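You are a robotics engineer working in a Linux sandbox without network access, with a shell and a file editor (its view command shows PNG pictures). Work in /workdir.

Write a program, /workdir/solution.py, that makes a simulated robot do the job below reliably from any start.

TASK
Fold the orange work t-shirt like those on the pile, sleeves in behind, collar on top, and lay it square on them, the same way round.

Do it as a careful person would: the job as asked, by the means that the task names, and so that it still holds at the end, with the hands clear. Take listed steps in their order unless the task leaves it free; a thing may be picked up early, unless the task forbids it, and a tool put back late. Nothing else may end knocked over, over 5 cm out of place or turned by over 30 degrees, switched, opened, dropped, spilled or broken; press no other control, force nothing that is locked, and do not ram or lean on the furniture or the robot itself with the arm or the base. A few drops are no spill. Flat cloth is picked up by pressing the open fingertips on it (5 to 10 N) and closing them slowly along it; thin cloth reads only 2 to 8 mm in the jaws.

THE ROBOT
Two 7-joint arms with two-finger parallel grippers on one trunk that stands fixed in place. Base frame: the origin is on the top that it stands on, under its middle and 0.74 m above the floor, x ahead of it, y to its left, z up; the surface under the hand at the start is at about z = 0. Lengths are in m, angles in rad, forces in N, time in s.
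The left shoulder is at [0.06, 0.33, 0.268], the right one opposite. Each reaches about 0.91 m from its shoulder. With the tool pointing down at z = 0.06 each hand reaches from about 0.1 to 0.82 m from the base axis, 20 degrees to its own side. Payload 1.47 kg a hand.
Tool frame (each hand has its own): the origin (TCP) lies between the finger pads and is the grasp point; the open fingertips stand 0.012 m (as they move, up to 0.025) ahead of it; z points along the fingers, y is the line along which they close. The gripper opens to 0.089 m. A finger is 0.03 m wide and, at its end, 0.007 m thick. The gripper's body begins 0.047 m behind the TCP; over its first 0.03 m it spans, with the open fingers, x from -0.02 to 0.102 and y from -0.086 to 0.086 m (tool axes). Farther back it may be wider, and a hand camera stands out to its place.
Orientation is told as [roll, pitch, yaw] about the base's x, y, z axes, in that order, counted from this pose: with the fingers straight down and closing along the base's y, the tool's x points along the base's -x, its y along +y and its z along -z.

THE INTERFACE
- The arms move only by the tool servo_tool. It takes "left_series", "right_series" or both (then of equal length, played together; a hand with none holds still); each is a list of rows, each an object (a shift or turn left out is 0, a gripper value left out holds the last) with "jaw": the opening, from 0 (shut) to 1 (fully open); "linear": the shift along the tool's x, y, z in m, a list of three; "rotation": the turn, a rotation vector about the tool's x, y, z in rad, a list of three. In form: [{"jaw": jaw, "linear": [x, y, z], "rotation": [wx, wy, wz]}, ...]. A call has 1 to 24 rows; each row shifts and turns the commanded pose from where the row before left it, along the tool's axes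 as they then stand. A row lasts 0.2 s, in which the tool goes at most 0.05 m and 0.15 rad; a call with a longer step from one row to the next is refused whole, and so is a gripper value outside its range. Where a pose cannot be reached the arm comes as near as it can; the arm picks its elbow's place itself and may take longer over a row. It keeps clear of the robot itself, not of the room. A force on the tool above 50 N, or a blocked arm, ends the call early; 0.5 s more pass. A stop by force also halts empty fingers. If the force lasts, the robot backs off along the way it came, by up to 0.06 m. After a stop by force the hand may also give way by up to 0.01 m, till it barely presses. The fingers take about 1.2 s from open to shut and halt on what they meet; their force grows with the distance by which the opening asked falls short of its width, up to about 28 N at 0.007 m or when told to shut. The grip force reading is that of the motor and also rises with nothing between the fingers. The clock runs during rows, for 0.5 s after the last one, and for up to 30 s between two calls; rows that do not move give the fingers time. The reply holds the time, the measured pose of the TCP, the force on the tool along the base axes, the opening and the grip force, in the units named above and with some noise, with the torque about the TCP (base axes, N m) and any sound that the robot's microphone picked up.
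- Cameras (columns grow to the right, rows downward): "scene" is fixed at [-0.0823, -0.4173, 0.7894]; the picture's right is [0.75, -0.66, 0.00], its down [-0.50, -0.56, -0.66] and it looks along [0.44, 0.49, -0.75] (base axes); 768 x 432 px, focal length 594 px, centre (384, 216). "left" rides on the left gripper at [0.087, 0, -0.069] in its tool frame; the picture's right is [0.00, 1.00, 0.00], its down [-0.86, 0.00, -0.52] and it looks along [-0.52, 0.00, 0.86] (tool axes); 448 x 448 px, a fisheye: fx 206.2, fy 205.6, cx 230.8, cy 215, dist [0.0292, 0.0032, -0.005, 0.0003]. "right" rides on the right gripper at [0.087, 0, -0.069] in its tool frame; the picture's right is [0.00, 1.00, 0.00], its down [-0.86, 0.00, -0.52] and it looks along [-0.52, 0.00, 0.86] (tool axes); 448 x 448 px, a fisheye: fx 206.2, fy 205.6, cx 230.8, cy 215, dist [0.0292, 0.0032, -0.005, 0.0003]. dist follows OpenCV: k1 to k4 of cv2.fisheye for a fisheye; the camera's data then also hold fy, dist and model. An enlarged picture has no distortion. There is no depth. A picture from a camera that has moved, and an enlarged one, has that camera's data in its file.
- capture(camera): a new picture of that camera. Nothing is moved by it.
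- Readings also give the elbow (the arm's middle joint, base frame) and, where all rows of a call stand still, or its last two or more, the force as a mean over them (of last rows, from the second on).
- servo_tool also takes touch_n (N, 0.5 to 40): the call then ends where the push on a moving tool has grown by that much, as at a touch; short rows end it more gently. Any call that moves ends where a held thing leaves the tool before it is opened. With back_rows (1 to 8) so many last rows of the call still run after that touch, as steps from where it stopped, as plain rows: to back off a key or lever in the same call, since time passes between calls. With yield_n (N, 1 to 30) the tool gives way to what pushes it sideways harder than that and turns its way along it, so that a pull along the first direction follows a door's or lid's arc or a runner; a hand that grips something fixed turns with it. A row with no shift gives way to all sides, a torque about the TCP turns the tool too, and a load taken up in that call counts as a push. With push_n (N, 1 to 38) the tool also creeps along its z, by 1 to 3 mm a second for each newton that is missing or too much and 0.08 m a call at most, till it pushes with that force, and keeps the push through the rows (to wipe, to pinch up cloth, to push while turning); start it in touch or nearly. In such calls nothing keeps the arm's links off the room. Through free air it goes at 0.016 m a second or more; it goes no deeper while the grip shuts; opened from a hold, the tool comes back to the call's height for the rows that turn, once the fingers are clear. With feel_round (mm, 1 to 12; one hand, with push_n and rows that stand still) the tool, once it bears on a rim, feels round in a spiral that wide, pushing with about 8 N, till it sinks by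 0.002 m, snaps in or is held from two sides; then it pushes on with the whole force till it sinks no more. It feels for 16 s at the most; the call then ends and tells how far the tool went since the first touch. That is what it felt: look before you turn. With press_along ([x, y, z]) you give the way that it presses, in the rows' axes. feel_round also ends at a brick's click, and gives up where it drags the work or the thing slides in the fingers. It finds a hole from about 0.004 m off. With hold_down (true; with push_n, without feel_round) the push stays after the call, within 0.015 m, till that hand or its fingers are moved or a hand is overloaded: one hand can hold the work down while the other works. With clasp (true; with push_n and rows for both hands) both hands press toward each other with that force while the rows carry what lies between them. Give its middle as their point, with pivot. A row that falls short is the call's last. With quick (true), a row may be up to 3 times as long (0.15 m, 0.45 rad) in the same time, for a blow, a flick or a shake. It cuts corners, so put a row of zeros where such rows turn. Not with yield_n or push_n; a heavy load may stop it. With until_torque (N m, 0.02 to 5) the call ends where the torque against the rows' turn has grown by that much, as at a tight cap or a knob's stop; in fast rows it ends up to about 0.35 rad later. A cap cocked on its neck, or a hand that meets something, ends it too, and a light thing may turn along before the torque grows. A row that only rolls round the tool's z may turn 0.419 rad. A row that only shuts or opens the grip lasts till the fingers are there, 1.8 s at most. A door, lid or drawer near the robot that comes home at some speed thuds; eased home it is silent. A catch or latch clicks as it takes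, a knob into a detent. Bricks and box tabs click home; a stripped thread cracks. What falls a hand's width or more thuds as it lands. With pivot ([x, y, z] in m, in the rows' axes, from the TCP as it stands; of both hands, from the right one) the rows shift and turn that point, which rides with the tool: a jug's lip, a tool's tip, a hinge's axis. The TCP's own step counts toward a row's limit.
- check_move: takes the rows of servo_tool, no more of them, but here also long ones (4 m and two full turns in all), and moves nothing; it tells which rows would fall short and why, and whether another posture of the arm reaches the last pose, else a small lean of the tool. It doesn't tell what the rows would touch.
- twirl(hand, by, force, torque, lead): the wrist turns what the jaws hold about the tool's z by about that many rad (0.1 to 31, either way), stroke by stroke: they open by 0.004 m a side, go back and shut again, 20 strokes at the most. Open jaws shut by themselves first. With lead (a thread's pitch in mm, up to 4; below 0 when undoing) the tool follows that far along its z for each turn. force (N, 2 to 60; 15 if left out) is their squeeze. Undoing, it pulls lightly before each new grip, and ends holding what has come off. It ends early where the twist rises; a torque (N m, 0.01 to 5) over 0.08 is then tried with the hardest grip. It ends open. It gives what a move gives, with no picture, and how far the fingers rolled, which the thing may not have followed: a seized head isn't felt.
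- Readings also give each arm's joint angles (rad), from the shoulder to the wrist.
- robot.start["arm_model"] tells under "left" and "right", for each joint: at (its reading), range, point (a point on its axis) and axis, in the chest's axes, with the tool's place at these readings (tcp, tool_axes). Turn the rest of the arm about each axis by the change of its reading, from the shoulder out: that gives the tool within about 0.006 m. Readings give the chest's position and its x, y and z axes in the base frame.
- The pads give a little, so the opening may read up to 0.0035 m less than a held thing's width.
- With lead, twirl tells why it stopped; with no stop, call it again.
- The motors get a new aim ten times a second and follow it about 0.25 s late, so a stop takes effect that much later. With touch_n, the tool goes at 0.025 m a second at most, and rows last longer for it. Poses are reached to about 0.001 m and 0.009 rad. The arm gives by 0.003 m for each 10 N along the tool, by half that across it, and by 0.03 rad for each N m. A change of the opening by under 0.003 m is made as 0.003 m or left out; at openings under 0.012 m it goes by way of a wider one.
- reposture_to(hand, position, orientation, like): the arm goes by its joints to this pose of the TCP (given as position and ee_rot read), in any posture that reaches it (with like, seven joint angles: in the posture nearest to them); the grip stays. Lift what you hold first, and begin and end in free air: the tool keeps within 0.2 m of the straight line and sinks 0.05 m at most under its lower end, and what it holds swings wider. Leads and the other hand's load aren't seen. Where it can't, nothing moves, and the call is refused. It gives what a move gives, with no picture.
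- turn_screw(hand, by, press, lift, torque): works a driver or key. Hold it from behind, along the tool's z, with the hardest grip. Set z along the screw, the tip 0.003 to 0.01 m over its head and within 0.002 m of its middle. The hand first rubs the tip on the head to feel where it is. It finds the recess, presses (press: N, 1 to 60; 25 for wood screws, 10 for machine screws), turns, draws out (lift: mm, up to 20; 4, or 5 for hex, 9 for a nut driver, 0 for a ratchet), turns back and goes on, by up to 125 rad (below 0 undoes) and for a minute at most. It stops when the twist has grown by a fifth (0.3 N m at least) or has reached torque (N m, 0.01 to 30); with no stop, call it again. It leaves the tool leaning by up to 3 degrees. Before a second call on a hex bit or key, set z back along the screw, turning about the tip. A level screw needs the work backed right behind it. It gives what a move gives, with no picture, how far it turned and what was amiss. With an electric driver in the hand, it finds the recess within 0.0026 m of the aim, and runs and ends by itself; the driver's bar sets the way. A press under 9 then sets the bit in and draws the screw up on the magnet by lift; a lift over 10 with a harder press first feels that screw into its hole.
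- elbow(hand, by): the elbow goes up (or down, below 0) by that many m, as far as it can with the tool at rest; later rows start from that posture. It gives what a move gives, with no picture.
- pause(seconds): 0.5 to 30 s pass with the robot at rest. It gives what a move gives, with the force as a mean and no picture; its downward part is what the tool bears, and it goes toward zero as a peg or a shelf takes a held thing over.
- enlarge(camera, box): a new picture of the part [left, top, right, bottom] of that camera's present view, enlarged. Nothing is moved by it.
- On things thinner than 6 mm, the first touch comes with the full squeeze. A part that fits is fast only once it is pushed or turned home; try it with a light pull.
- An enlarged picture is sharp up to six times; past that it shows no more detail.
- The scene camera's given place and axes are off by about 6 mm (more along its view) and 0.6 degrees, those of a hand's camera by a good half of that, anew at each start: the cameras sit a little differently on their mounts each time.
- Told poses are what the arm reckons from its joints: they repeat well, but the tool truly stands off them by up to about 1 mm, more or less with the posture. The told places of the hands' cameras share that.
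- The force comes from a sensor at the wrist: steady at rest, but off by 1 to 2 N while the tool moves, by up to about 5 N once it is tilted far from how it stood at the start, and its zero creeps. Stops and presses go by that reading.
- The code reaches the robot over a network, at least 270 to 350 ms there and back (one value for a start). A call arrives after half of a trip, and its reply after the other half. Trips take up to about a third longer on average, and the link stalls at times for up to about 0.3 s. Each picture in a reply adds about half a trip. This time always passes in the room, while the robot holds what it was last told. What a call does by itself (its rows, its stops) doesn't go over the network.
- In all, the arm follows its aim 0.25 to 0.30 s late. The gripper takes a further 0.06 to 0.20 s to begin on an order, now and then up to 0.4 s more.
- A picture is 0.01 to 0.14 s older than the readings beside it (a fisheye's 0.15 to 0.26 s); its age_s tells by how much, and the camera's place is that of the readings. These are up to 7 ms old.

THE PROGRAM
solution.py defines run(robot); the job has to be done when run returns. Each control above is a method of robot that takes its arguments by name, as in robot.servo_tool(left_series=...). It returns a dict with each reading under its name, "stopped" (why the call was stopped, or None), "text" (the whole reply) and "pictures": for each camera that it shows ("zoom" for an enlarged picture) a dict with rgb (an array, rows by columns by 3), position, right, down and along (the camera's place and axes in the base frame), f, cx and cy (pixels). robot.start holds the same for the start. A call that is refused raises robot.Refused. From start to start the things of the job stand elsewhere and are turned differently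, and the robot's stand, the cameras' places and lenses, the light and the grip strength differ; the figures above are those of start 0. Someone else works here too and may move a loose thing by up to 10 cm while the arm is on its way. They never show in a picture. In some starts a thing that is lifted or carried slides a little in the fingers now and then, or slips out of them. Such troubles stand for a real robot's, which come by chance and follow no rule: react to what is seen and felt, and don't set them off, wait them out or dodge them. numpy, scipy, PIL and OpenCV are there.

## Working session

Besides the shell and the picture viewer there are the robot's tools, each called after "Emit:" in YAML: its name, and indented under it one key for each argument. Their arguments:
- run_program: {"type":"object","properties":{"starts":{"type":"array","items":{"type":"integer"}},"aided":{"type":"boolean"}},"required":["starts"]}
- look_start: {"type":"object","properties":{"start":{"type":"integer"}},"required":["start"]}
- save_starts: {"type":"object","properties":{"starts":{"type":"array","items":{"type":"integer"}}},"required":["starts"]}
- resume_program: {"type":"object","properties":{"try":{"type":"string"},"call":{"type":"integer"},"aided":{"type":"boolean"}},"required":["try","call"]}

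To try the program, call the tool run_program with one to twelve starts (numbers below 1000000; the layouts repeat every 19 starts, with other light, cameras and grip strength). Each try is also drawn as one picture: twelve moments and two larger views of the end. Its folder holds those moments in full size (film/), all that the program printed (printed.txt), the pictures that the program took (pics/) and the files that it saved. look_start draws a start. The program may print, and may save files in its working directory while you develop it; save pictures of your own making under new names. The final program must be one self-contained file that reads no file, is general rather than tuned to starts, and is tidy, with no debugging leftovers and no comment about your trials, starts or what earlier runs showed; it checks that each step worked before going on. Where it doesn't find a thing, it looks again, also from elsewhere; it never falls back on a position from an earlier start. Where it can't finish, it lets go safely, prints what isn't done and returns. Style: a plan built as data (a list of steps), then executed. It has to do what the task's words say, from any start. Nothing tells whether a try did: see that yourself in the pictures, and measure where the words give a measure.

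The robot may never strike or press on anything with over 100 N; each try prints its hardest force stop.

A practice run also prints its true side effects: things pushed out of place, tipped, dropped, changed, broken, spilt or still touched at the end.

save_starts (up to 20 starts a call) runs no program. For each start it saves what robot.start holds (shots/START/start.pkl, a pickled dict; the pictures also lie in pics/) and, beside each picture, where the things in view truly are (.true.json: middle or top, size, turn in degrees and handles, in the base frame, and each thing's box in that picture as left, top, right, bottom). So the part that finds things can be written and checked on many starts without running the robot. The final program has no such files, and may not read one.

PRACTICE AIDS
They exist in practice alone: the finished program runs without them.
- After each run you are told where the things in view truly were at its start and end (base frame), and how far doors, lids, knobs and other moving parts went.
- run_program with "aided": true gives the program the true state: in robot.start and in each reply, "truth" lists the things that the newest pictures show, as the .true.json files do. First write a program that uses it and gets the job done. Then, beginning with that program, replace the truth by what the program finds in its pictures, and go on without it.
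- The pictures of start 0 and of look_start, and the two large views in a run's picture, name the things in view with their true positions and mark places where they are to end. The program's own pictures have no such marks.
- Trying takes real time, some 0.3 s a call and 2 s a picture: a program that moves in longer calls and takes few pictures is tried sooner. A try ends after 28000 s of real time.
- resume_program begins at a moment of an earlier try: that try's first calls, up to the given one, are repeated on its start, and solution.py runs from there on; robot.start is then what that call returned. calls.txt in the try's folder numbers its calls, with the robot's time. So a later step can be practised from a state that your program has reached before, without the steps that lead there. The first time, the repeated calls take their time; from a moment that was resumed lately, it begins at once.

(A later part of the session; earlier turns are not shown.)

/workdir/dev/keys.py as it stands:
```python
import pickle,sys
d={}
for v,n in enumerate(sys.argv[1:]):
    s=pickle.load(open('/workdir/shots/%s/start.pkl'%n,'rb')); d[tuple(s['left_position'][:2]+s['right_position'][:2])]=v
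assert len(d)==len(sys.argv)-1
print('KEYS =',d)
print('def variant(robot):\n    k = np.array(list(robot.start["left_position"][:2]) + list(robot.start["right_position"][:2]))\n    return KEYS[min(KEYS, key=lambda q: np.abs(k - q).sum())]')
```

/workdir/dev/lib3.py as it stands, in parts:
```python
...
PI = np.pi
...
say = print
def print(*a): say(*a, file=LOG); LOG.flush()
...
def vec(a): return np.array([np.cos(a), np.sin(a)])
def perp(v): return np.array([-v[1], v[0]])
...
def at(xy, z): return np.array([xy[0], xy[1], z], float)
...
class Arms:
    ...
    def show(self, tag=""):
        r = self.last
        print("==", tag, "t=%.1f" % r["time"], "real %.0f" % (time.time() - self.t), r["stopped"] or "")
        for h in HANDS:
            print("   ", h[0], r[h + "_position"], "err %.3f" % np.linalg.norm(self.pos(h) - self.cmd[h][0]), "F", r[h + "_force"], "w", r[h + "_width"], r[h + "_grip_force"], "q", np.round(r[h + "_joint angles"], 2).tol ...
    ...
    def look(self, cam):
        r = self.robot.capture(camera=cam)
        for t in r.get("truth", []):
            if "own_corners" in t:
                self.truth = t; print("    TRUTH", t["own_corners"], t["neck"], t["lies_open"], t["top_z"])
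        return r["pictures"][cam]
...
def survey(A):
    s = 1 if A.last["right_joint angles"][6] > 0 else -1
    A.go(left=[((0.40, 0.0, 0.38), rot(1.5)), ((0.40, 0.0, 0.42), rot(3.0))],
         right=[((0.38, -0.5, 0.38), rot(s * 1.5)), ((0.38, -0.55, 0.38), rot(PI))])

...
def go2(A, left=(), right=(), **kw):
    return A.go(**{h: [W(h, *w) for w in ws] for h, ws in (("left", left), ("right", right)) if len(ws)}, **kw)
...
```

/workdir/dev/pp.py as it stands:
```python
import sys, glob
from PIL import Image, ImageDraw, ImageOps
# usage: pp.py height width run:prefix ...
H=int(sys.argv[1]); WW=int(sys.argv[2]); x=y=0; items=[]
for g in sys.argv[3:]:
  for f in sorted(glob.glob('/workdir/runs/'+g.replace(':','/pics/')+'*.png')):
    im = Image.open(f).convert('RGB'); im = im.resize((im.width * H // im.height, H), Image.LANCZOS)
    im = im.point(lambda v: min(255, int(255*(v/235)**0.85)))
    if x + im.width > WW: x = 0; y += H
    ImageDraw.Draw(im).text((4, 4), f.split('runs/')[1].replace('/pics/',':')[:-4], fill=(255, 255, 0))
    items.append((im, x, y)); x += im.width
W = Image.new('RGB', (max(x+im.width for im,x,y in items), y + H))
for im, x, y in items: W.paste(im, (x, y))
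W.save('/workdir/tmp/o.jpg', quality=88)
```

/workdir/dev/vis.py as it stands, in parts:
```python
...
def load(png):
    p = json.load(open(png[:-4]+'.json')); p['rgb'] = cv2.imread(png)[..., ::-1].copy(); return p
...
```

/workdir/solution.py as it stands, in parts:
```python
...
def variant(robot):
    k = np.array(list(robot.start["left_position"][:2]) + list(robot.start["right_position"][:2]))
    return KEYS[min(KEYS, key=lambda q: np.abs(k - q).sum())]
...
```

View /workdir/tmp/o.jpg

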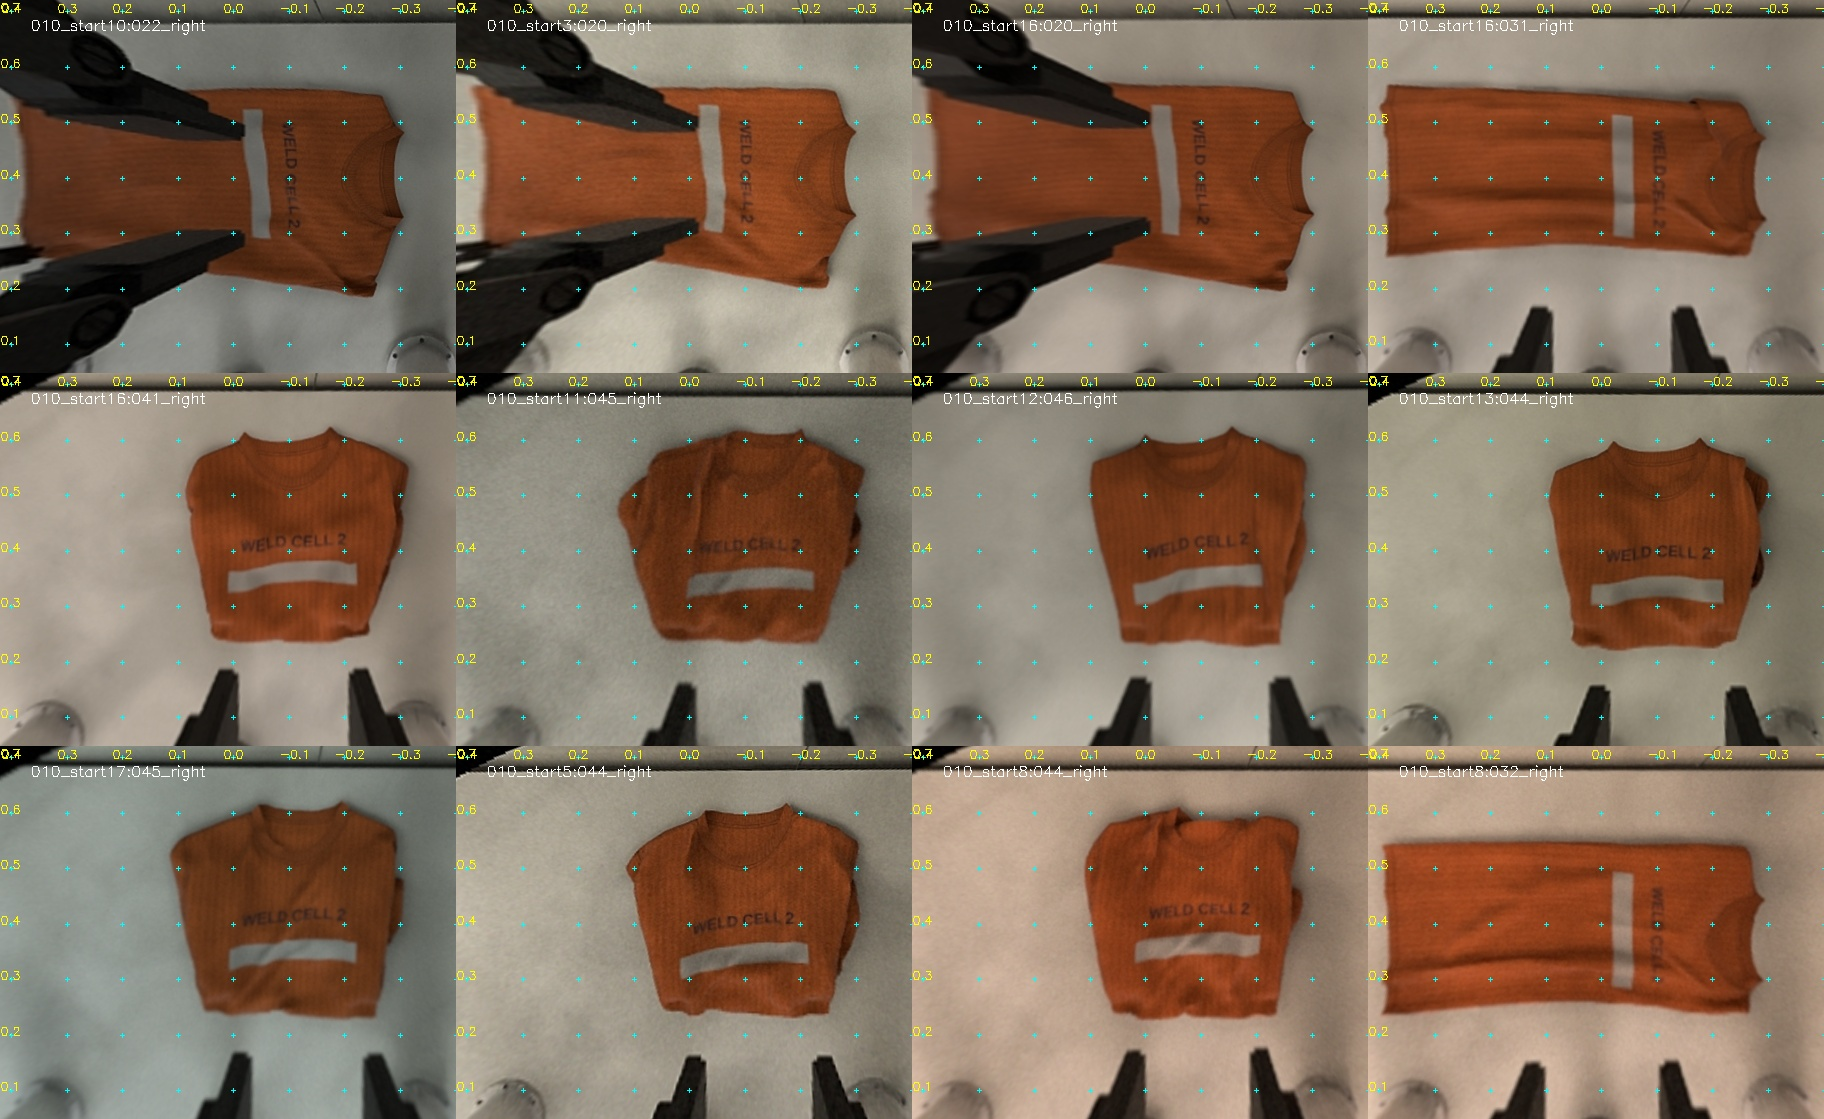

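```bash
cd /workdir; for s in 0 11 16 8 4 17 14 12 5 13; do echo "--" $s $(grep variant runs/010_start$s/printed.txt); grep -A2 PASS2 runs/010_start$s/log.txt; done; grep -h PILE runs/010_start*/log.txt | cut -c1-60; grep -B1 -A3 "halved\|grabbed" runs/010_start16/log.txt | cut -c1-200
```

```text
-- 0 variant 0
PASS2 c [414, -38] ang -91.5 stripe [218, 37] tips [[254, 74], [256, -74]]
   sides [[-141, 147], [-135, 149], [-130, 146], [-133, 150], [-145, 147], [-165, 142]]
   ends [[-427, 233], [-424, 248], [-414, 236], [-411, 250], [-415, 232]]
-- 11 variant 4
PASS2 c [403, -34] ang -92.3 stripe [223, 39] tips [[249, 74], [254, -74]]
   sides [[-131, 148], [-129, 155], [-127, 151], [-126, 152], [-143, 147], [-153, 149]]
   ends [[-419, 229], [-427, 245], [-417, 232], [-414, 248], [-422, 235]]
-- 16 variant 3
PASS2 c [405, -39] ang -91.1 stripe [218, 38] tips [[248, 72], [252, -72]]
   sides [[-137, 135], [-131, 135], [-125, 141], [-122, 146], [-134, 150], [-149, 152]]
   ends [[-434, 220], [-425, 243], [-419, 233], [-420, 246], [-419, 232]]
-- 8 variant 9
PASS2 c [390, -37] ang -93.9 stripe [208, 37] tips [[246, 71], [252, -71]]
   sides [[-133, 164], [-133, 161], [-130, 153], [-132, 151], [-151, 140], [-175, 128]]
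   ends [[-434, 225], [-429, 241], [-419, 229], [-413, 246], [-418, 233]]
-- 4 variant 1
PASS2 c [390, -37] ang -91.1 stripe [220, 38] tips [[256, 75], [259, -75]]
   sides [[-146, 155], [-139, 160], [-134, 156], [-133, 159], [-139, 160], [-153, 157]]
   ends [[-441, 233], [-428, 250], [-423, 238], [-429, 251], [-423, 237]]
-- 17 variant 5
PASS2 c [397, -44] ang -93.2 stripe [220, 38] tips [[250, 74], [253, -74]]
   sides [[-149, 161], [-142, 157], [-139, 150], [-136, 151], [-152, 144], [-167, 137]]
   ends [[-428, 230], [-424, 246], [-416, 234], [-415, 247], [-420, 234]]
-- 14 variant 2
PASS2 c [392, -44] ang -90.8 stripe [219, 37] tips [[251, 76], [253, -76]]
   sides [[-139, 142], [-133, 147], [-128, 149], [-127, 155], [-136, 153], [-150, 152]]
   ends [[-426, 220], [-420, 242], [-416, 234], [-416, 247], [-414, 230]]
-- 12 variant 10
PASS2 c [400, -43] ang -94.5 stripe [215, 39] tips [[253, 76], [260, -76]]
   sides [[-141, 157], [-133, 157], [-127, 145], [-133, 140], [-154, 125], [-182, 110]]
   ends [[-306, 233], [-442, 247], [-421, 238], [-412, 252], [-415, 240]]
-- 5 variant 8
PASS2 c [417, -42] ang -92.6 stripe [211, 37] tips [[252, 74], [259, -74]]
   sides [[-148, 148], [-139, 146], [-135, 141], [-137, 142], [-154, 136], [-175, 133]]
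   ends [[-434, 229], [-430, 247], [-419, 236], [-412, 251], [-411, 240]]
-- 13 variant 11
PASS2 c [404, -37] ang -91.5 stripe [216, 38] tips [[255, 76], [258, -76]]
   sides [[-147, 134], [-139, 143], [-136, 141], [-134, 144], [-143, 148], [-152, 144]]
   ends [[-433, 235], [-433, 249], [-422, 237], [-421, 250], [-421, 236]]
PILE c [190, -565] ang -15.1 stripe [227, 37] tips [[257, 68
PILE c [92, -574] ang -1.4 stripe [230, 37] tips [[261, 67],
PILE c [101, -652] ang -5.5 stripe [232, 39] tips [[261, 70]
PILE c [205, -658] ang -6.7 stripe [235, 39] tips [[263, 70]
PILE c [215, -653] ang -16.7 stripe [231, 37] tips [[261, 70
PILE c [168, -629] ang 6.2 stripe [228, 37] tips [[256, 69],
PILE c [237, -637] ang 8.7 stripe [231, 37] tips [[256, 70],
PILE c [193, -691] ang 23.1 stripe [232, 39] tips [[259, 68]
PILE c [131, -576] ang -4.3 stripe [229, 38] tips [[256, 66]
PILE c [221, -700] ang 9.3 stripe [233, 37] tips [[261, 70],
PILE c [223, -702] ang 0.6 stripe [231, 36] tips [[258, 70],
PILE c [169, -655] ang -12.8 stripe [225, 38] tips [[255, 67
    r [0.3007, 0.0789, 0.0285] err 0.004 F [-1.8, -1.2, 7.8] w 0.0404 0.6 q [0.55, 0.4, 0.48, 2.22, -0.34, 0.59, 1.3]
== grabbed t=78.3 real 1339 
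    l [0.5366, 0.074, 0.0533] err 0.002 F [0.0, -0.5, -0.1] w 0.0032 28.0 q [0.42, 0.48, 0.08, 1.94, -0.05, 0.73, 0.5]
    r [0.3005, 0.0776, 0.0547] err 0.001 F [0.1, 0.3, -0.3] w 0.0027 27.3 q [0.52, 0.34, 0.52, 2.22, -0.27, 0.65, 1.25]
== halved t=88.4 real 1544 
    l [0.2503, 0.0183, 0.0353] err 0.000 F [1.3, -0.5, 3.1] w 0.0032 28.1 q [0.83, 0.06, 0.19, 2.64, -0.03, 0.44, 2.62]
    r [0.2505, -0.2182, 0.0366] err 0.002 F [0.5, -0.1, 1.4] w 0.0024 28.0 q [0.5, -0.39, 0.04, 3.07, 0.02, 0.52, -1.05]
    TRUTH [[0.497, 0.029, 0.006], [0.488, -0.271, 0.009], [0.538, -0.171, 0.001], [0.491, -0.05, 0.005]] [0.592, -0.101, 0.002] 0.35 0.048
--
    r [0.2566, -0.1208, 0.0275] err 0.001 F [-1.0, -0.7, 2.7] w 0.0504 0.1 q [-0.0, -0.19, 0.92, 2.88, 0.4, 0.4, 2.06]
== grabbed t=102.4 real 1659 
    l [0.33, 0.3009, 0.2992] err 0.001 F [0.2, -0.7, 0.0] w 0.04 0.1 q [0.76, -0.83, -0.44, 2.44, -0.32, 1.49, 1.34]
    r [0.2565, -0.1214, 0.058] err 0.001 F [0.2, 0.0, -0.4] w 0.0052 18.9 q [0.09, -0.36, 0.83, 2.87, 0.5, 0.58, 2.0]
== lifted t=106.5 real 1739 
```

```bash
cd /workdir; python3 - <<'E'
import json,glob,pickle
for n in range(19):
    s=pickle.load(open('shots/%d/start.pkl'%n,'rb'))
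    seen={}
    for f in glob.glob('shots/%d/pics/*.true.json'%n)+glob.glob('shots/%d/*.true.json'%n):
        d=json.load(open(f))
        for t in (d if isinstance(d,list) else d.get('things',[])):
            seen[t['name']]=t
    print(n,[(k[:14],t.get('centre') or t.get('top'),t.get('yaw')) for k,t in seen.items()])
E
cat runs/011_start7/log.txt | cut -c1-220 | head -30; tail -20 runs/011_start7/printed.txt
```

```text
0 [('orange work t-', [0.244, -0.136, 0.017], None)]
1 [('orange work t-', [0.242, -0.158, 0.017], None), ('folded orange ', [0.263, -0.685, 0.009], -97.0)]
2 [('orange work t-', [0.257, -0.159, 0.017], None), ('folded orange ', [0.217, -0.629, 0.009], -98.0)]
3 [('orange work t-', [0.227, -0.158, 0.017], None), ('folded orange ', [0.213, -0.588, 0.009], -97.0)]
4 [('orange work t-', [0.234, -0.158, 0.017], None), ('folded orange ', [0.307, -0.677, 0.009], -84.0)]
5 [('orange work t-', [0.246, -0.171, 0.017], None), ('folded orange ', [0.312, -0.698, 0.009], -94.0)]
6 [('orange work t-', [0.247, -0.148, 0.017], None), ('folded orange ', [0.213, -0.666, 0.009], -77.0)]
7 [('orange work t-', [0.192, -0.135, 0.017], None), ('folded orange ', [0.231, -0.582, 0.009], -85.0)]
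8 [('orange work t-', [0.237, -0.145, 0.017], None)]
9 [('orange work t-', [0.23, -0.151, 0.017], None), ('folded orange ', [0.267, -0.681, 0.009], -86.0)]
10 [('orange work t-', [0.233, -0.147, 0.017], None), ('folded orange ', [0.171, -0.57, 0.009], -95.0)]
11 [('orange work t-', [0.217, -0.156, 0.017], None), ('folded orange ', [0.188, -0.664, 0.009], -100.0)]
12 [('orange work t-', [0.254, -0.155, 0.017], None), ('folded orange ', [0.29, -0.663, 0.009], -101.0)]
13 [('orange work t-', [0.231, -0.15, 0.017], None), ('folded orange ', [0.301, -0.664, 0.009], -111.0)]
14 [('orange work t-', [0.212, -0.154, 0.017], None), ('folded orange ', [0.249, -0.611, 0.009], -87.0)]
15 [('orange work t-', [0.256, -0.183, 0.017], None), ('folded orange ', [0.268, -0.643, 0.009], -88.0)]
16 [('orange work t-', [0.246, -0.125, 0.017], None), ('folded orange ', [0.314, -0.616, 0.009], -85.0)]
17 [('orange work t-', [0.234, -0.155, 0.017], None), ('folded orange ', [0.269, -0.66, 0.009], -70.0)]
18 [('orange work t-', [0.218, -0.139, 0.017], None), ('folded orange ', [0.21, -0.596, 0.009], -95.0)]
start [([0.229, -0.594, 0.029], -82.0, 0), ([0.231, -0.582, 0.009], -85.0, 0)] F [-0.2, 0.7, -0.2] [0.3798, -0.5499, 0.3802]
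STOPPED stopped in row 1 (right hand): the force on the tool changed by as much as was asked; the commanded pose now lies on the row's line, as far along as the tool got
== touch t=10.5 real 15 stopped in row 1 (right hand): the force on the tool changed by as much as was asked; the commanded pose now lies on the row's line, as far along as the tool got
    l [0.4004, 0.0002, 0.4193] err 0.001 F [0.1, 0.2, -0.1] w 0.0888 0.0 q [0.72, 0.04, 0.06, 1.45, -0.0, 1.66, 0.63]
    r [0.2339, -0.5912, 0.0502] err 0.000 F [-1.2, 1.2, 0.9] w 0.0888 0.2 q [-0.74, -0.14, -0.26, 2.8, -0.08, 0.48, -0.92]
drag [([0.249, -0.595, 0.028], -82.0, 0), ([0.252, -0.582, 0.009], -85.0, 0)] F [-3.4, 0.3, 3.5] [0.2841, -0.5912, 0.049]
drag [([0.294, -0.595, 0.028], -82.0, 0), ([0.296, -0.583, 0.009], -85.0, 0)] F [-3.3, 0.0, 3.1] [0.334, -0.5909, 0.0491]
drag [([0.294, -0.639, 0.028], -84.0, 0), ([0.297, -0.628, 0.009], -86.0, 0)] F [-0.2, 3.1, 3.4] [0.3352, -0.6499, 0.049]
end [([0.294, -0.639, 0.029], -84.0, 0), ([0.297, -0.628, 0.009], -86.0, 0)] F [-0.1, 0.2, -0.8] [0.333, -0.5889, 0.3988]
variant 1
```

```bash
cd /workdir; cat > dev/e7a.py <<'E'
H = PI / 2
def pair(A, w, yaw0, pts, **kw):
    """pts: (middle, direction from right hand to left hand, z)"""
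    go2(A, **{h: [(at(np.array(p) + sg * w * vec(a), z), yaw0 + a) for p, a, z in pts] for h, sg in (("left", 1), ("right", -1))}, **kw)
def run(robot):
    A = Arms(robot); var = variant(robot); say("variant", var)
    survey(A)
    yc, ap, c1, a1 = [(0.25, 0, (0.39, -0.175), 0), (0.25, 0, (0.39, -0.19), 0.3), (0.30, 0, (0.39, -0.13), 0), (0.30, 0.2, (0.39, -0.14), 0.2),
                      (0.30, 0.2, (0.38, -0.18), 0.4), (0.27, 0.1, (0.39, -0.17), 0.15), (0.27, 0, (0.39, -0.22), 0.6), (0.33, 0.2, (0.40, -0.10), 0.1)][var]
    Z = 0.10
    yaw0 = (H, PI)[var % 2]
    go2(A, left=[((0.5, 0.0, 0.3), yaw0), ((0.55, -0.13, 0.2), yaw0)], right=[((0.25, -0.3, 0.3), yaw0), ((0.19, -0.13, 0.2), yaw0)]); A.show("over")
    pair(A, 0.18, yaw0, [((0.37, -0.13), 0, Z + 0.02)]); A.show("shoulders")
    u = vec(ap); top = np.array([0.42, yc]) + 0.12 * u
    pair(A, 0.18, yaw0, [((0.39, -0.05), 0.1, 0.25), ((0.42, 0.08), 0.7, 0.48), ((0.46, 0.2), 1.3, 0.66), (top - 0.025 * u, H + ap, 0.68)]); A.show("hang")
    pair(A, 0.18, yaw0, [(top - 0.025 * u, H + ap, 0.62), (top - 0.31 * u, H + ap, 0.337)], step=0.035); A.show("reversal"); A.look("scene")
    pair(A, 0.18, yaw0, [(top, H + ap, 0.035)], step=0.035); A.show("halved")
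    go2(A, left=[(A.cmd["left"][0] + (0, 0, 0.1), yaw0 + H + ap), ((0.45, 0.3, 0.4), PI)], right=[(A.cmd["right"][0] + (0, 0, 0.1), yaw0 + H + ap), ((0.4, -0.15, 0.3), PI)])
    m = np.array([0.42, yc]) - 0.025 * u - 0.13 * perp(u)
    pair(A, 0.14, PI, [(m, ap, 0.2), (m, ap, 0.12)]); A.show("side"); A.look("scene")
    u1 = vec(a1); e = np.array(c1) - 0.025 * u1 - 0.13 * perp(u1); d = -perp(u1)
    pair(A, 0.14, PI, [(m + (0, 0.02), ap, 0.3), (e - 0.11 * d, a1, 0.60)]); A.show("hang2"); A.look("scene")
    pair(A, 0.14, PI, [(e - 0.11 * d, a1, 0.56), (e - 0.30 * d, a1, 0.37)], step=0.035); A.show("reversal2")
    pair(A, 0.14, PI, [(e, a1, 0.13)], step=0.035); A.show("end"); A.look("scene")
E
(cat dev/lib3.py; python3 dev/keys.py 16 0 11 10 4 17 14 3; cat dev/e7a.py) > solution.py
```

```text
(no output)
```

Emit:
run_program:
  starts: [16,0,11,10,4,17,14,3]
  aided: true

```text
start 16: the program ran to its end; ended at 45 s after 15 calls; force stops 0; side effects: none; picture: runs/012_start16/film.png
truly, at the start (base frame, m): orange work t-shirt middle [0.246, -0.125, 0.017], its own corners (two of the hem, then the upper outer ends) [[0.438, 0.095, 0.002], [0.021, -0.096, 0.002], [0.423, -0.334, 0.002], [0.263, -0.047, 0.07]], the middle of its top edge [0.282, -0.175, 0.04], 35% lying open; folded orange t-shirt middle [0.312, -0.628, 0.029], turned -82.0 degrees; folded orange t-shirt middle [0.314, -0.616, 0.009], turned -85.0 degrees
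truly, at the end (base frame, m): orange work t-shirt middle [0.246, -0.125, 0.017], its own corners (two of the hem, then the upper outer ends) [[0.438, 0.095, 0.002], [0.021, -0.096, 0.002], [0.423, -0.334, 0.002], [0.263, -0.047, 0.07]], the middle of its top edge [0.282, -0.175, 0.04], 35% lying open; folded orange t-shirt middle [0.312, -0.628, 0.029], turned -82.0 degrees; folded orange t-shirt middle [0.314, -0.616, 0.009], turned -85.0 degrees
variant 0

start 0: the program ran to its end; ended at 46 s after 15 calls; force stops 0; side effects: none; picture: runs/012_start0/film.png
truly, at the start (base frame, m): orange work t-shirt middle [0.244, -0.136, 0.017], its own corners (two of the hem, then the upper outer ends) [[0.412, 0.103, 0.002], [0.017, -0.131, 0.002], [0.442, -0.325, 0.002], [0.253, -0.057, 0.07]], the middle of its top edge [0.286, -0.182, 0.04], 35% lying open
truly, at the end (base frame, m): orange work t-shirt middle [0.244, -0.136, 0.017], its own corners (two of the hem, then the upper outer ends) [[0.412, 0.103, 0.002], [0.017, -0.131, 0.002], [0.442, -0.325, 0.002], [0.253, -0.057, 0.07]], the middle of its top edge [0.286, -0.182, 0.04], 35% lying open; folded orange t-shirt middle [0.266, -0.59, 0.029], turned -106.0 degrees; folded orange t-shirt middle [0.269, -0.58, 0.009], turned -109.0 degrees
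variant 1

start 11: the program ran to its end; ended at 46 s after 15 calls; force stops 0; side effects: none; picture: runs/012_start11/film.png
truly, at the start (base frame, m): orange work t-shirt middle [0.217, -0.156, 0.017], its own corners (two of the hem, then the upper outer ends) [[0.43, 0.044, 0.002], [-0.003, -0.107, 0.002], [0.374, -0.381, 0.002], [0.242, -0.08, 0.07]], the middle of its top edge [0.249, -0.21, 0.04], 35% lying open; folded orange t-shirt middle [0.184, -0.664, 0.029], turned -97.0 degrees; folded orange t-shirt middle [0.188, -0.664, 0.009], turned -100.0 degrees
truly, at the end (base frame, m): orange work t-shirt middle [0.217, -0.156, 0.017], its own corners (two of the hem, then the upper outer ends) [[0.43, 0.044, 0.002], [-0.003, -0.107, 0.002], [0.374, -0.381, 0.002], [0.242, -0.08, 0.07]], the middle of its top edge [0.249, -0.21, 0.04], 35% lying open; folded orange t-shirt middle [0.188, -0.664, 0.009], turned -100.0 degrees; folded orange t-shirt middle [0.184, -0.664, 0.029], turned -97.0 degrees
variant 2

start 10: the program ran to its end; ended at 45 s after 15 calls; force stops 0; side effects: none; picture: runs/012_start10/film.png
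truly, at the start (base frame, m): orange work t-shirt middle [0.233, -0.147, 0.017], its own corners (two of the hem, then the upper outer ends) [[0.355, 0.118, 0.002], [0.009, -0.183, 0.002], [0.462, -0.297, 0.002], [0.228, -0.067, 0.07]], the middle of its top edge [0.283, -0.185, 0.04], 35% lying open; folded orange t-shirt middle [0.166, -0.571, 0.029], turned -92.0 degrees; folded orange t-shirt middle [0.171, -0.57, 0.009], turned -95.0 degrees
truly, at the end (base frame, m): orange work t-shirt middle [0.233, -0.147, 0.017], its own corners (two of the hem, then the upper outer ends) [[0.355, 0.118, 0.002], [0.009, -0.183, 0.002], [0.462, -0.297, 0.002], [0.228, -0.067, 0.07]], the middle of its top edge [0.283, -0.185, 0.04], 35% lying open; folded orange t-shirt middle [0.166, -0.571, 0.029], turned -92.0 degrees; folded orange t-shirt middle [0.171, -0.57, 0.009], turned -95.0 degrees
variant 3

start 4: the program ran to its end; ended at 45 s after 15 calls; force stops 0; side effects: none; picture: runs/012_start4/film.png
truly, at the start (base frame, m): orange work t-shirt middle [0.234, -0.158, 0.017], its own corners (two of the hem, then the upper outer ends) [[0.352, 0.109, 0.002], [0.011, -0.198, 0.002], [0.466, -0.305, 0.002], [0.227, -0.079, 0.07]], the middle of its top edge [0.284, -0.196, 0.04], 35% lying open; folded orange t-shirt middle [0.304, -0.689, 0.029], turned -82.0 degrees; folded orange t-shirt middle [0.307, -0.677, 0.009], turned -84.0 degrees
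truly, at the end (base frame, m): orange work t-shirt middle [0.234, -0.158, 0.017], its own corners (two of the hem, then the upper outer ends) [[0.352, 0.109, 0.002], [0.011, -0.198, 0.002], [0.466, -0.305, 0.002], [0.227, -0.079, 0.07]], the middle of its top edge [0.284, -0.196, 0.04], 35% lying open; folded orange t-shirt middle [0.304, -0.689, 0.029], turned -82.0 degrees; folded orange t-shirt middle [0.307, -0.677, 0.009], turned -84.0 degrees
variant 4

start 17: the program ran to its end; ended at 47 s after 15 calls; force stops 0; side effects: none; picture: runs/012_start17/film.png
truly, at the start (base frame, m): orange work t-shirt middle [0.234, -0.155, 0.017], its own corners (two of the hem, then the upper outer ends) [[0.426, 0.065, 0.002], [0.009, -0.126, 0.002], [0.411, -0.364, 0.002], [0.251, -0.077, 0.07]], the middle of its top edge [0.27, -0.205, 0.04], 35% lying open; folded orange t-shirt middle [0.27, -0.658, 0.029], turned -67.0 degrees; folded orange t-shirt middle [0.269, -0.66, 0.009], turned -70.0 degrees
truly, at the end (base frame, m): orange work t-shirt middle [0.234, -0.155, 0.017], its own corners (two of the hem, then the upper outer ends) [[0.426, 0.065, 0.002], [0.009, -0.126, 0.002], [0.411, -0.364, 0.002], [0.251, -0.077, 0.07]], the middle of its top edge [0.27, -0.205, 0.04], 35% lying open; folded orange t-shirt middle [0.27, -0.658, 0.029], turned -67.0 degrees; folded orange t-shirt middle [0.269, -0.66, 0.009], turned -70.0 degrees
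variant 5

start 14: the program ran to its end; ended at 46 s after 15 calls; force stops 0; side effects: none; picture: runs/012_start14/film.png
truly, at the start (base frame, m): orange work t-shirt middle [0.212, -0.154, 0.017], its own corners (two of the hem, then the upper outer ends) [[0.372, 0.09, 0.002], [-0.014, -0.157, 0.002], [0.416, -0.337, 0.002], [0.218, -0.075, 0.07]], the middle of its top edge [0.255, -0.199, 0.04], 35% lying open; folded orange t-shirt middle [0.246, -0.62, 0.029], turned -85.0 degrees; folded orange t-shirt middle [0.249, -0.611, 0.009], turned -87.0 degrees
truly, at the end (base frame, m): orange work t-shirt middle [0.212, -0.154, 0.017], its own corners (two of the hem, then the upper outer ends) [[0.372, 0.09, 0.002], [-0.014, -0.157, 0.002], [0.416, -0.337, 0.002], [0.218, -0.075, 0.07]], the middle of its top edge [0.255, -0.199, 0.04], 35% lying open; folded orange t-shirt middle [0.246, -0.62, 0.029], turned -85.0 degrees; folded orange t-shirt middle [0.249, -0.611, 0.009], turned -87.0 degrees
variant 6

start 3: the program ran to its end; ended at 48 s after 15 calls; force stops 0; side effects: none; picture: runs/012_start3/film.png
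truly, at the start (base frame, m): orange work t-shirt middle [0.227, -0.158, 0.017], its own corners (two of the hem, then the upper outer ends) [[0.46, 0.019, 0.002], [0.013, -0.084, 0.002], [0.359, -0.398, 0.002], [0.26, -0.085, 0.07]], the middle of its top edge [0.253, -0.215, 0.04], 35% lying open; folded orange t-shirt middle [0.208, -0.585, 0.029], turned -95.0 degrees; folded orange t-shirt middle [0.213, -0.588, 0.009], turned -97.0 degrees
truly, at the end (base frame, m): orange work t-shirt middle [0.227, -0.158, 0.017], its own corners (two of the hem, then the upper outer ends) [[0.46, 0.019, 0.002], [0.013, -0.084, 0.002], [0.359, -0.398, 0.002], [0.26, -0.085, 0.07]], the middle of its top edge [0.253, -0.215, 0.04], 35% lying open; folded orange t-shirt middle [0.208, -0.585, 0.029], turned -95.0 degrees; folded orange t-shirt middle [0.213, -0.588, 0.009], turned -97.0 degrees
variant 7
```

```bash
cd /workdir; for s in 16 0 11 10 4 17 14 3; do echo "-- $s"; grep -n "NOTE\|OFF\|STOP" runs/012_start$s/log.txt | cut -c1-330; done; cut -c1-150 runs/012_start16/log.txt; python3 dev/pp.py 300 1620 012_start16:0[01][1-9]_scene 012_start0:0[01][1-9]_scene
```

```text
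-- 16
-- 0
-- 11
-- 10
-- 4
-- 17
-- 14
-- 3
== over t=10.2 real 11 
    l [0.5502, -0.1301, 0.2014] err 0.001 F [-0.1, -0.3, -0.2] w 0.0888 0.0 q [0.71, 0.71, 0.08, 1.12, -0.05, 1.25, -0.79]
    r [0.1899, -0.1305, 0.1999] err 0.001 F [-0.1, 0.1, 0.0] w 0.0888 0.1 q [-0.38, -1.59, 0.86, 2.68, 0.92, 1.88, 1.55]
== shoulders t=12.2 real 12 
    l [0.5494, -0.1309, 0.1196] err 0.001 F [0.2, 0.0, 0.3] w 0.0888 0.0 q [0.71, 0.82, 0.07, 1.15, -0.06, 1.17, -0.79]
    r [0.19, -0.1306, 0.1199] err 0.001 F [-0.1, -0.2, -0.1] w 0.0888 0.0 q [-0.27, -1.68, 1.13, 2.84, 1.17, 1.81, 1.58]
== hang t=17.8 real 19 
    l [0.5141, 0.4299, 0.68] err 0.001 F [-0.1, -0.2, 0.2] w 0.0888 0.1 q [0.16, -0.18, -0.28, 1.17, -0.1, 1.44, -0.16]
    r [0.514, 0.0701, 0.6803] err 0.001 F [-0.6, 0.0, -0.5] w 0.0888 0.1 q [-1.36, -0.41, 1.5, 1.03, 0.77, 1.19, 0.4]
== reversal t=22.2 real 24 
    l [0.2306, 0.4295, 0.3365] err 0.001 F [0.0, -0.5, 0.2] w 0.0888 0.0 q [0.06, -0.91, -0.33, 2.36, -0.21, 1.79, -0.16]
    r [0.2295, 0.0698, 0.3365] err 0.001 F [-0.2, 0.1, 0.4] w 0.0888 0.1 q [-0.48, -0.77, 1.14, 1.84, 0.69, 1.66, 0.59]
    TRUTH [[0.438, 0.095, 0.002], [0.021, -0.096, 0.002], [0.423, -0.334, 0.002], [0.263, -0.047, 0.07]] [0.282, -0.175, 0.04] 0.35 0.075
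== halved t=26.4 real 30 
    l [0.5403, 0.4305, 0.0342] err 0.001 F [-0.1, 0.0, 0.4] w 0.0888 0.0 q [0.19, 0.41, -0.4, 2.15, 0.27, 0.62, -0.4]
    r [0.5395, 0.0705, 0.0347] err 0.001 F [0.4, 0.0, 0.1] w 0.0888 0.1 q [-1.73, -1.12, 2.07, 1.46, 1.02, 1.18, 0.17]
== side t=32.4 real 37 
    l [0.5354, 0.1206, 0.1191] err 0.001 F [0.3, -0.2, 0.0] w 0.0888 0.1 q [0.55, 0.3, -0.14, 2.0, 0.05, 0.85, 0.38]
    r [0.2542, 0.1197, 0.12] err 0.001 F [-0.2, 0.2, 0.3] w 0.0888 0.1 q [-0.74, -0.89, 1.67, 2.04, 0.98, 1.21, 0.5]
    TRUTH [[0.438, 0.095, 0.002], [0.021, -0.096, 0.002], [0.423, -0.334, 0.002], [0.263, -0.047, 0.07]] [0.282, -0.175, 0.04] 0.35 0.075
== hang2 t=37.8 real 43 
    l [0.5054, -0.1946, 0.5995] err 0.001 F [0.1, -0.1, 0.2] w 0.0888 0.0 q [0.81, 0.28, 0.08, 1.05, -0.04, 0.9, 0.88]
    r [0.2239, -0.1952, 0.6] err 0.001 F [-0.2, -0.2, -0.1] w 0.0888 0.1 q [-0.31, -0.5, 0.39, 1.23, 0.28, 2.35, 0.25]
    TRUTH [[0.438, 0.095, 0.002], [0.021, -0.096, 0.002], [0.423, -0.334, 0.002], [0.263, -0.047, 0.07]] [0.282, -0.175, 0.04] 0.35 0.075
== reversal2 t=41.2 real 47 
    l [0.5052, -0.0043, 0.3699] err 0.001 F [-0.3, -0.2, 0.4] w 0.0888 0.1 q [0.63, 0.31, 0.02, 1.24, -0.01, 1.59, 0.65]
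    r [0.2243, -0.005, 0.3689] err 0.001 F [0.2, 0.0, 0.1] w 0.0888 0.2 q [-0.36, -0.86, 0.88, 1.95, 0.64, 1.78, 0.46]
== end t=44.4 real 50 
    l [0.5053, -0.305, 0.1291] err 0.001 F [0.1, 0.1, -0.3] w 0.0888 0.1 q [0.95, 0.96, 0.01, 1.01, -0.02, 0.8, 0.96]
    r [0.2243, -0.3055, 0.1297] err 0.001 F [-0.3, 0.0, -0.3] w 0.0888 0.0 q [-0.37, -0.92, 0.54, 2.94, 0.38, 1.33, -0.22]
    TRUTH [[0.438, 0.095, 0.002], [0.021, -0.096, 0.002], [0.423, -0.334, 0.002], [0.263, -0.047, 0.07]] [0.282, -0.175, 0.04] 0.35 0.075
```

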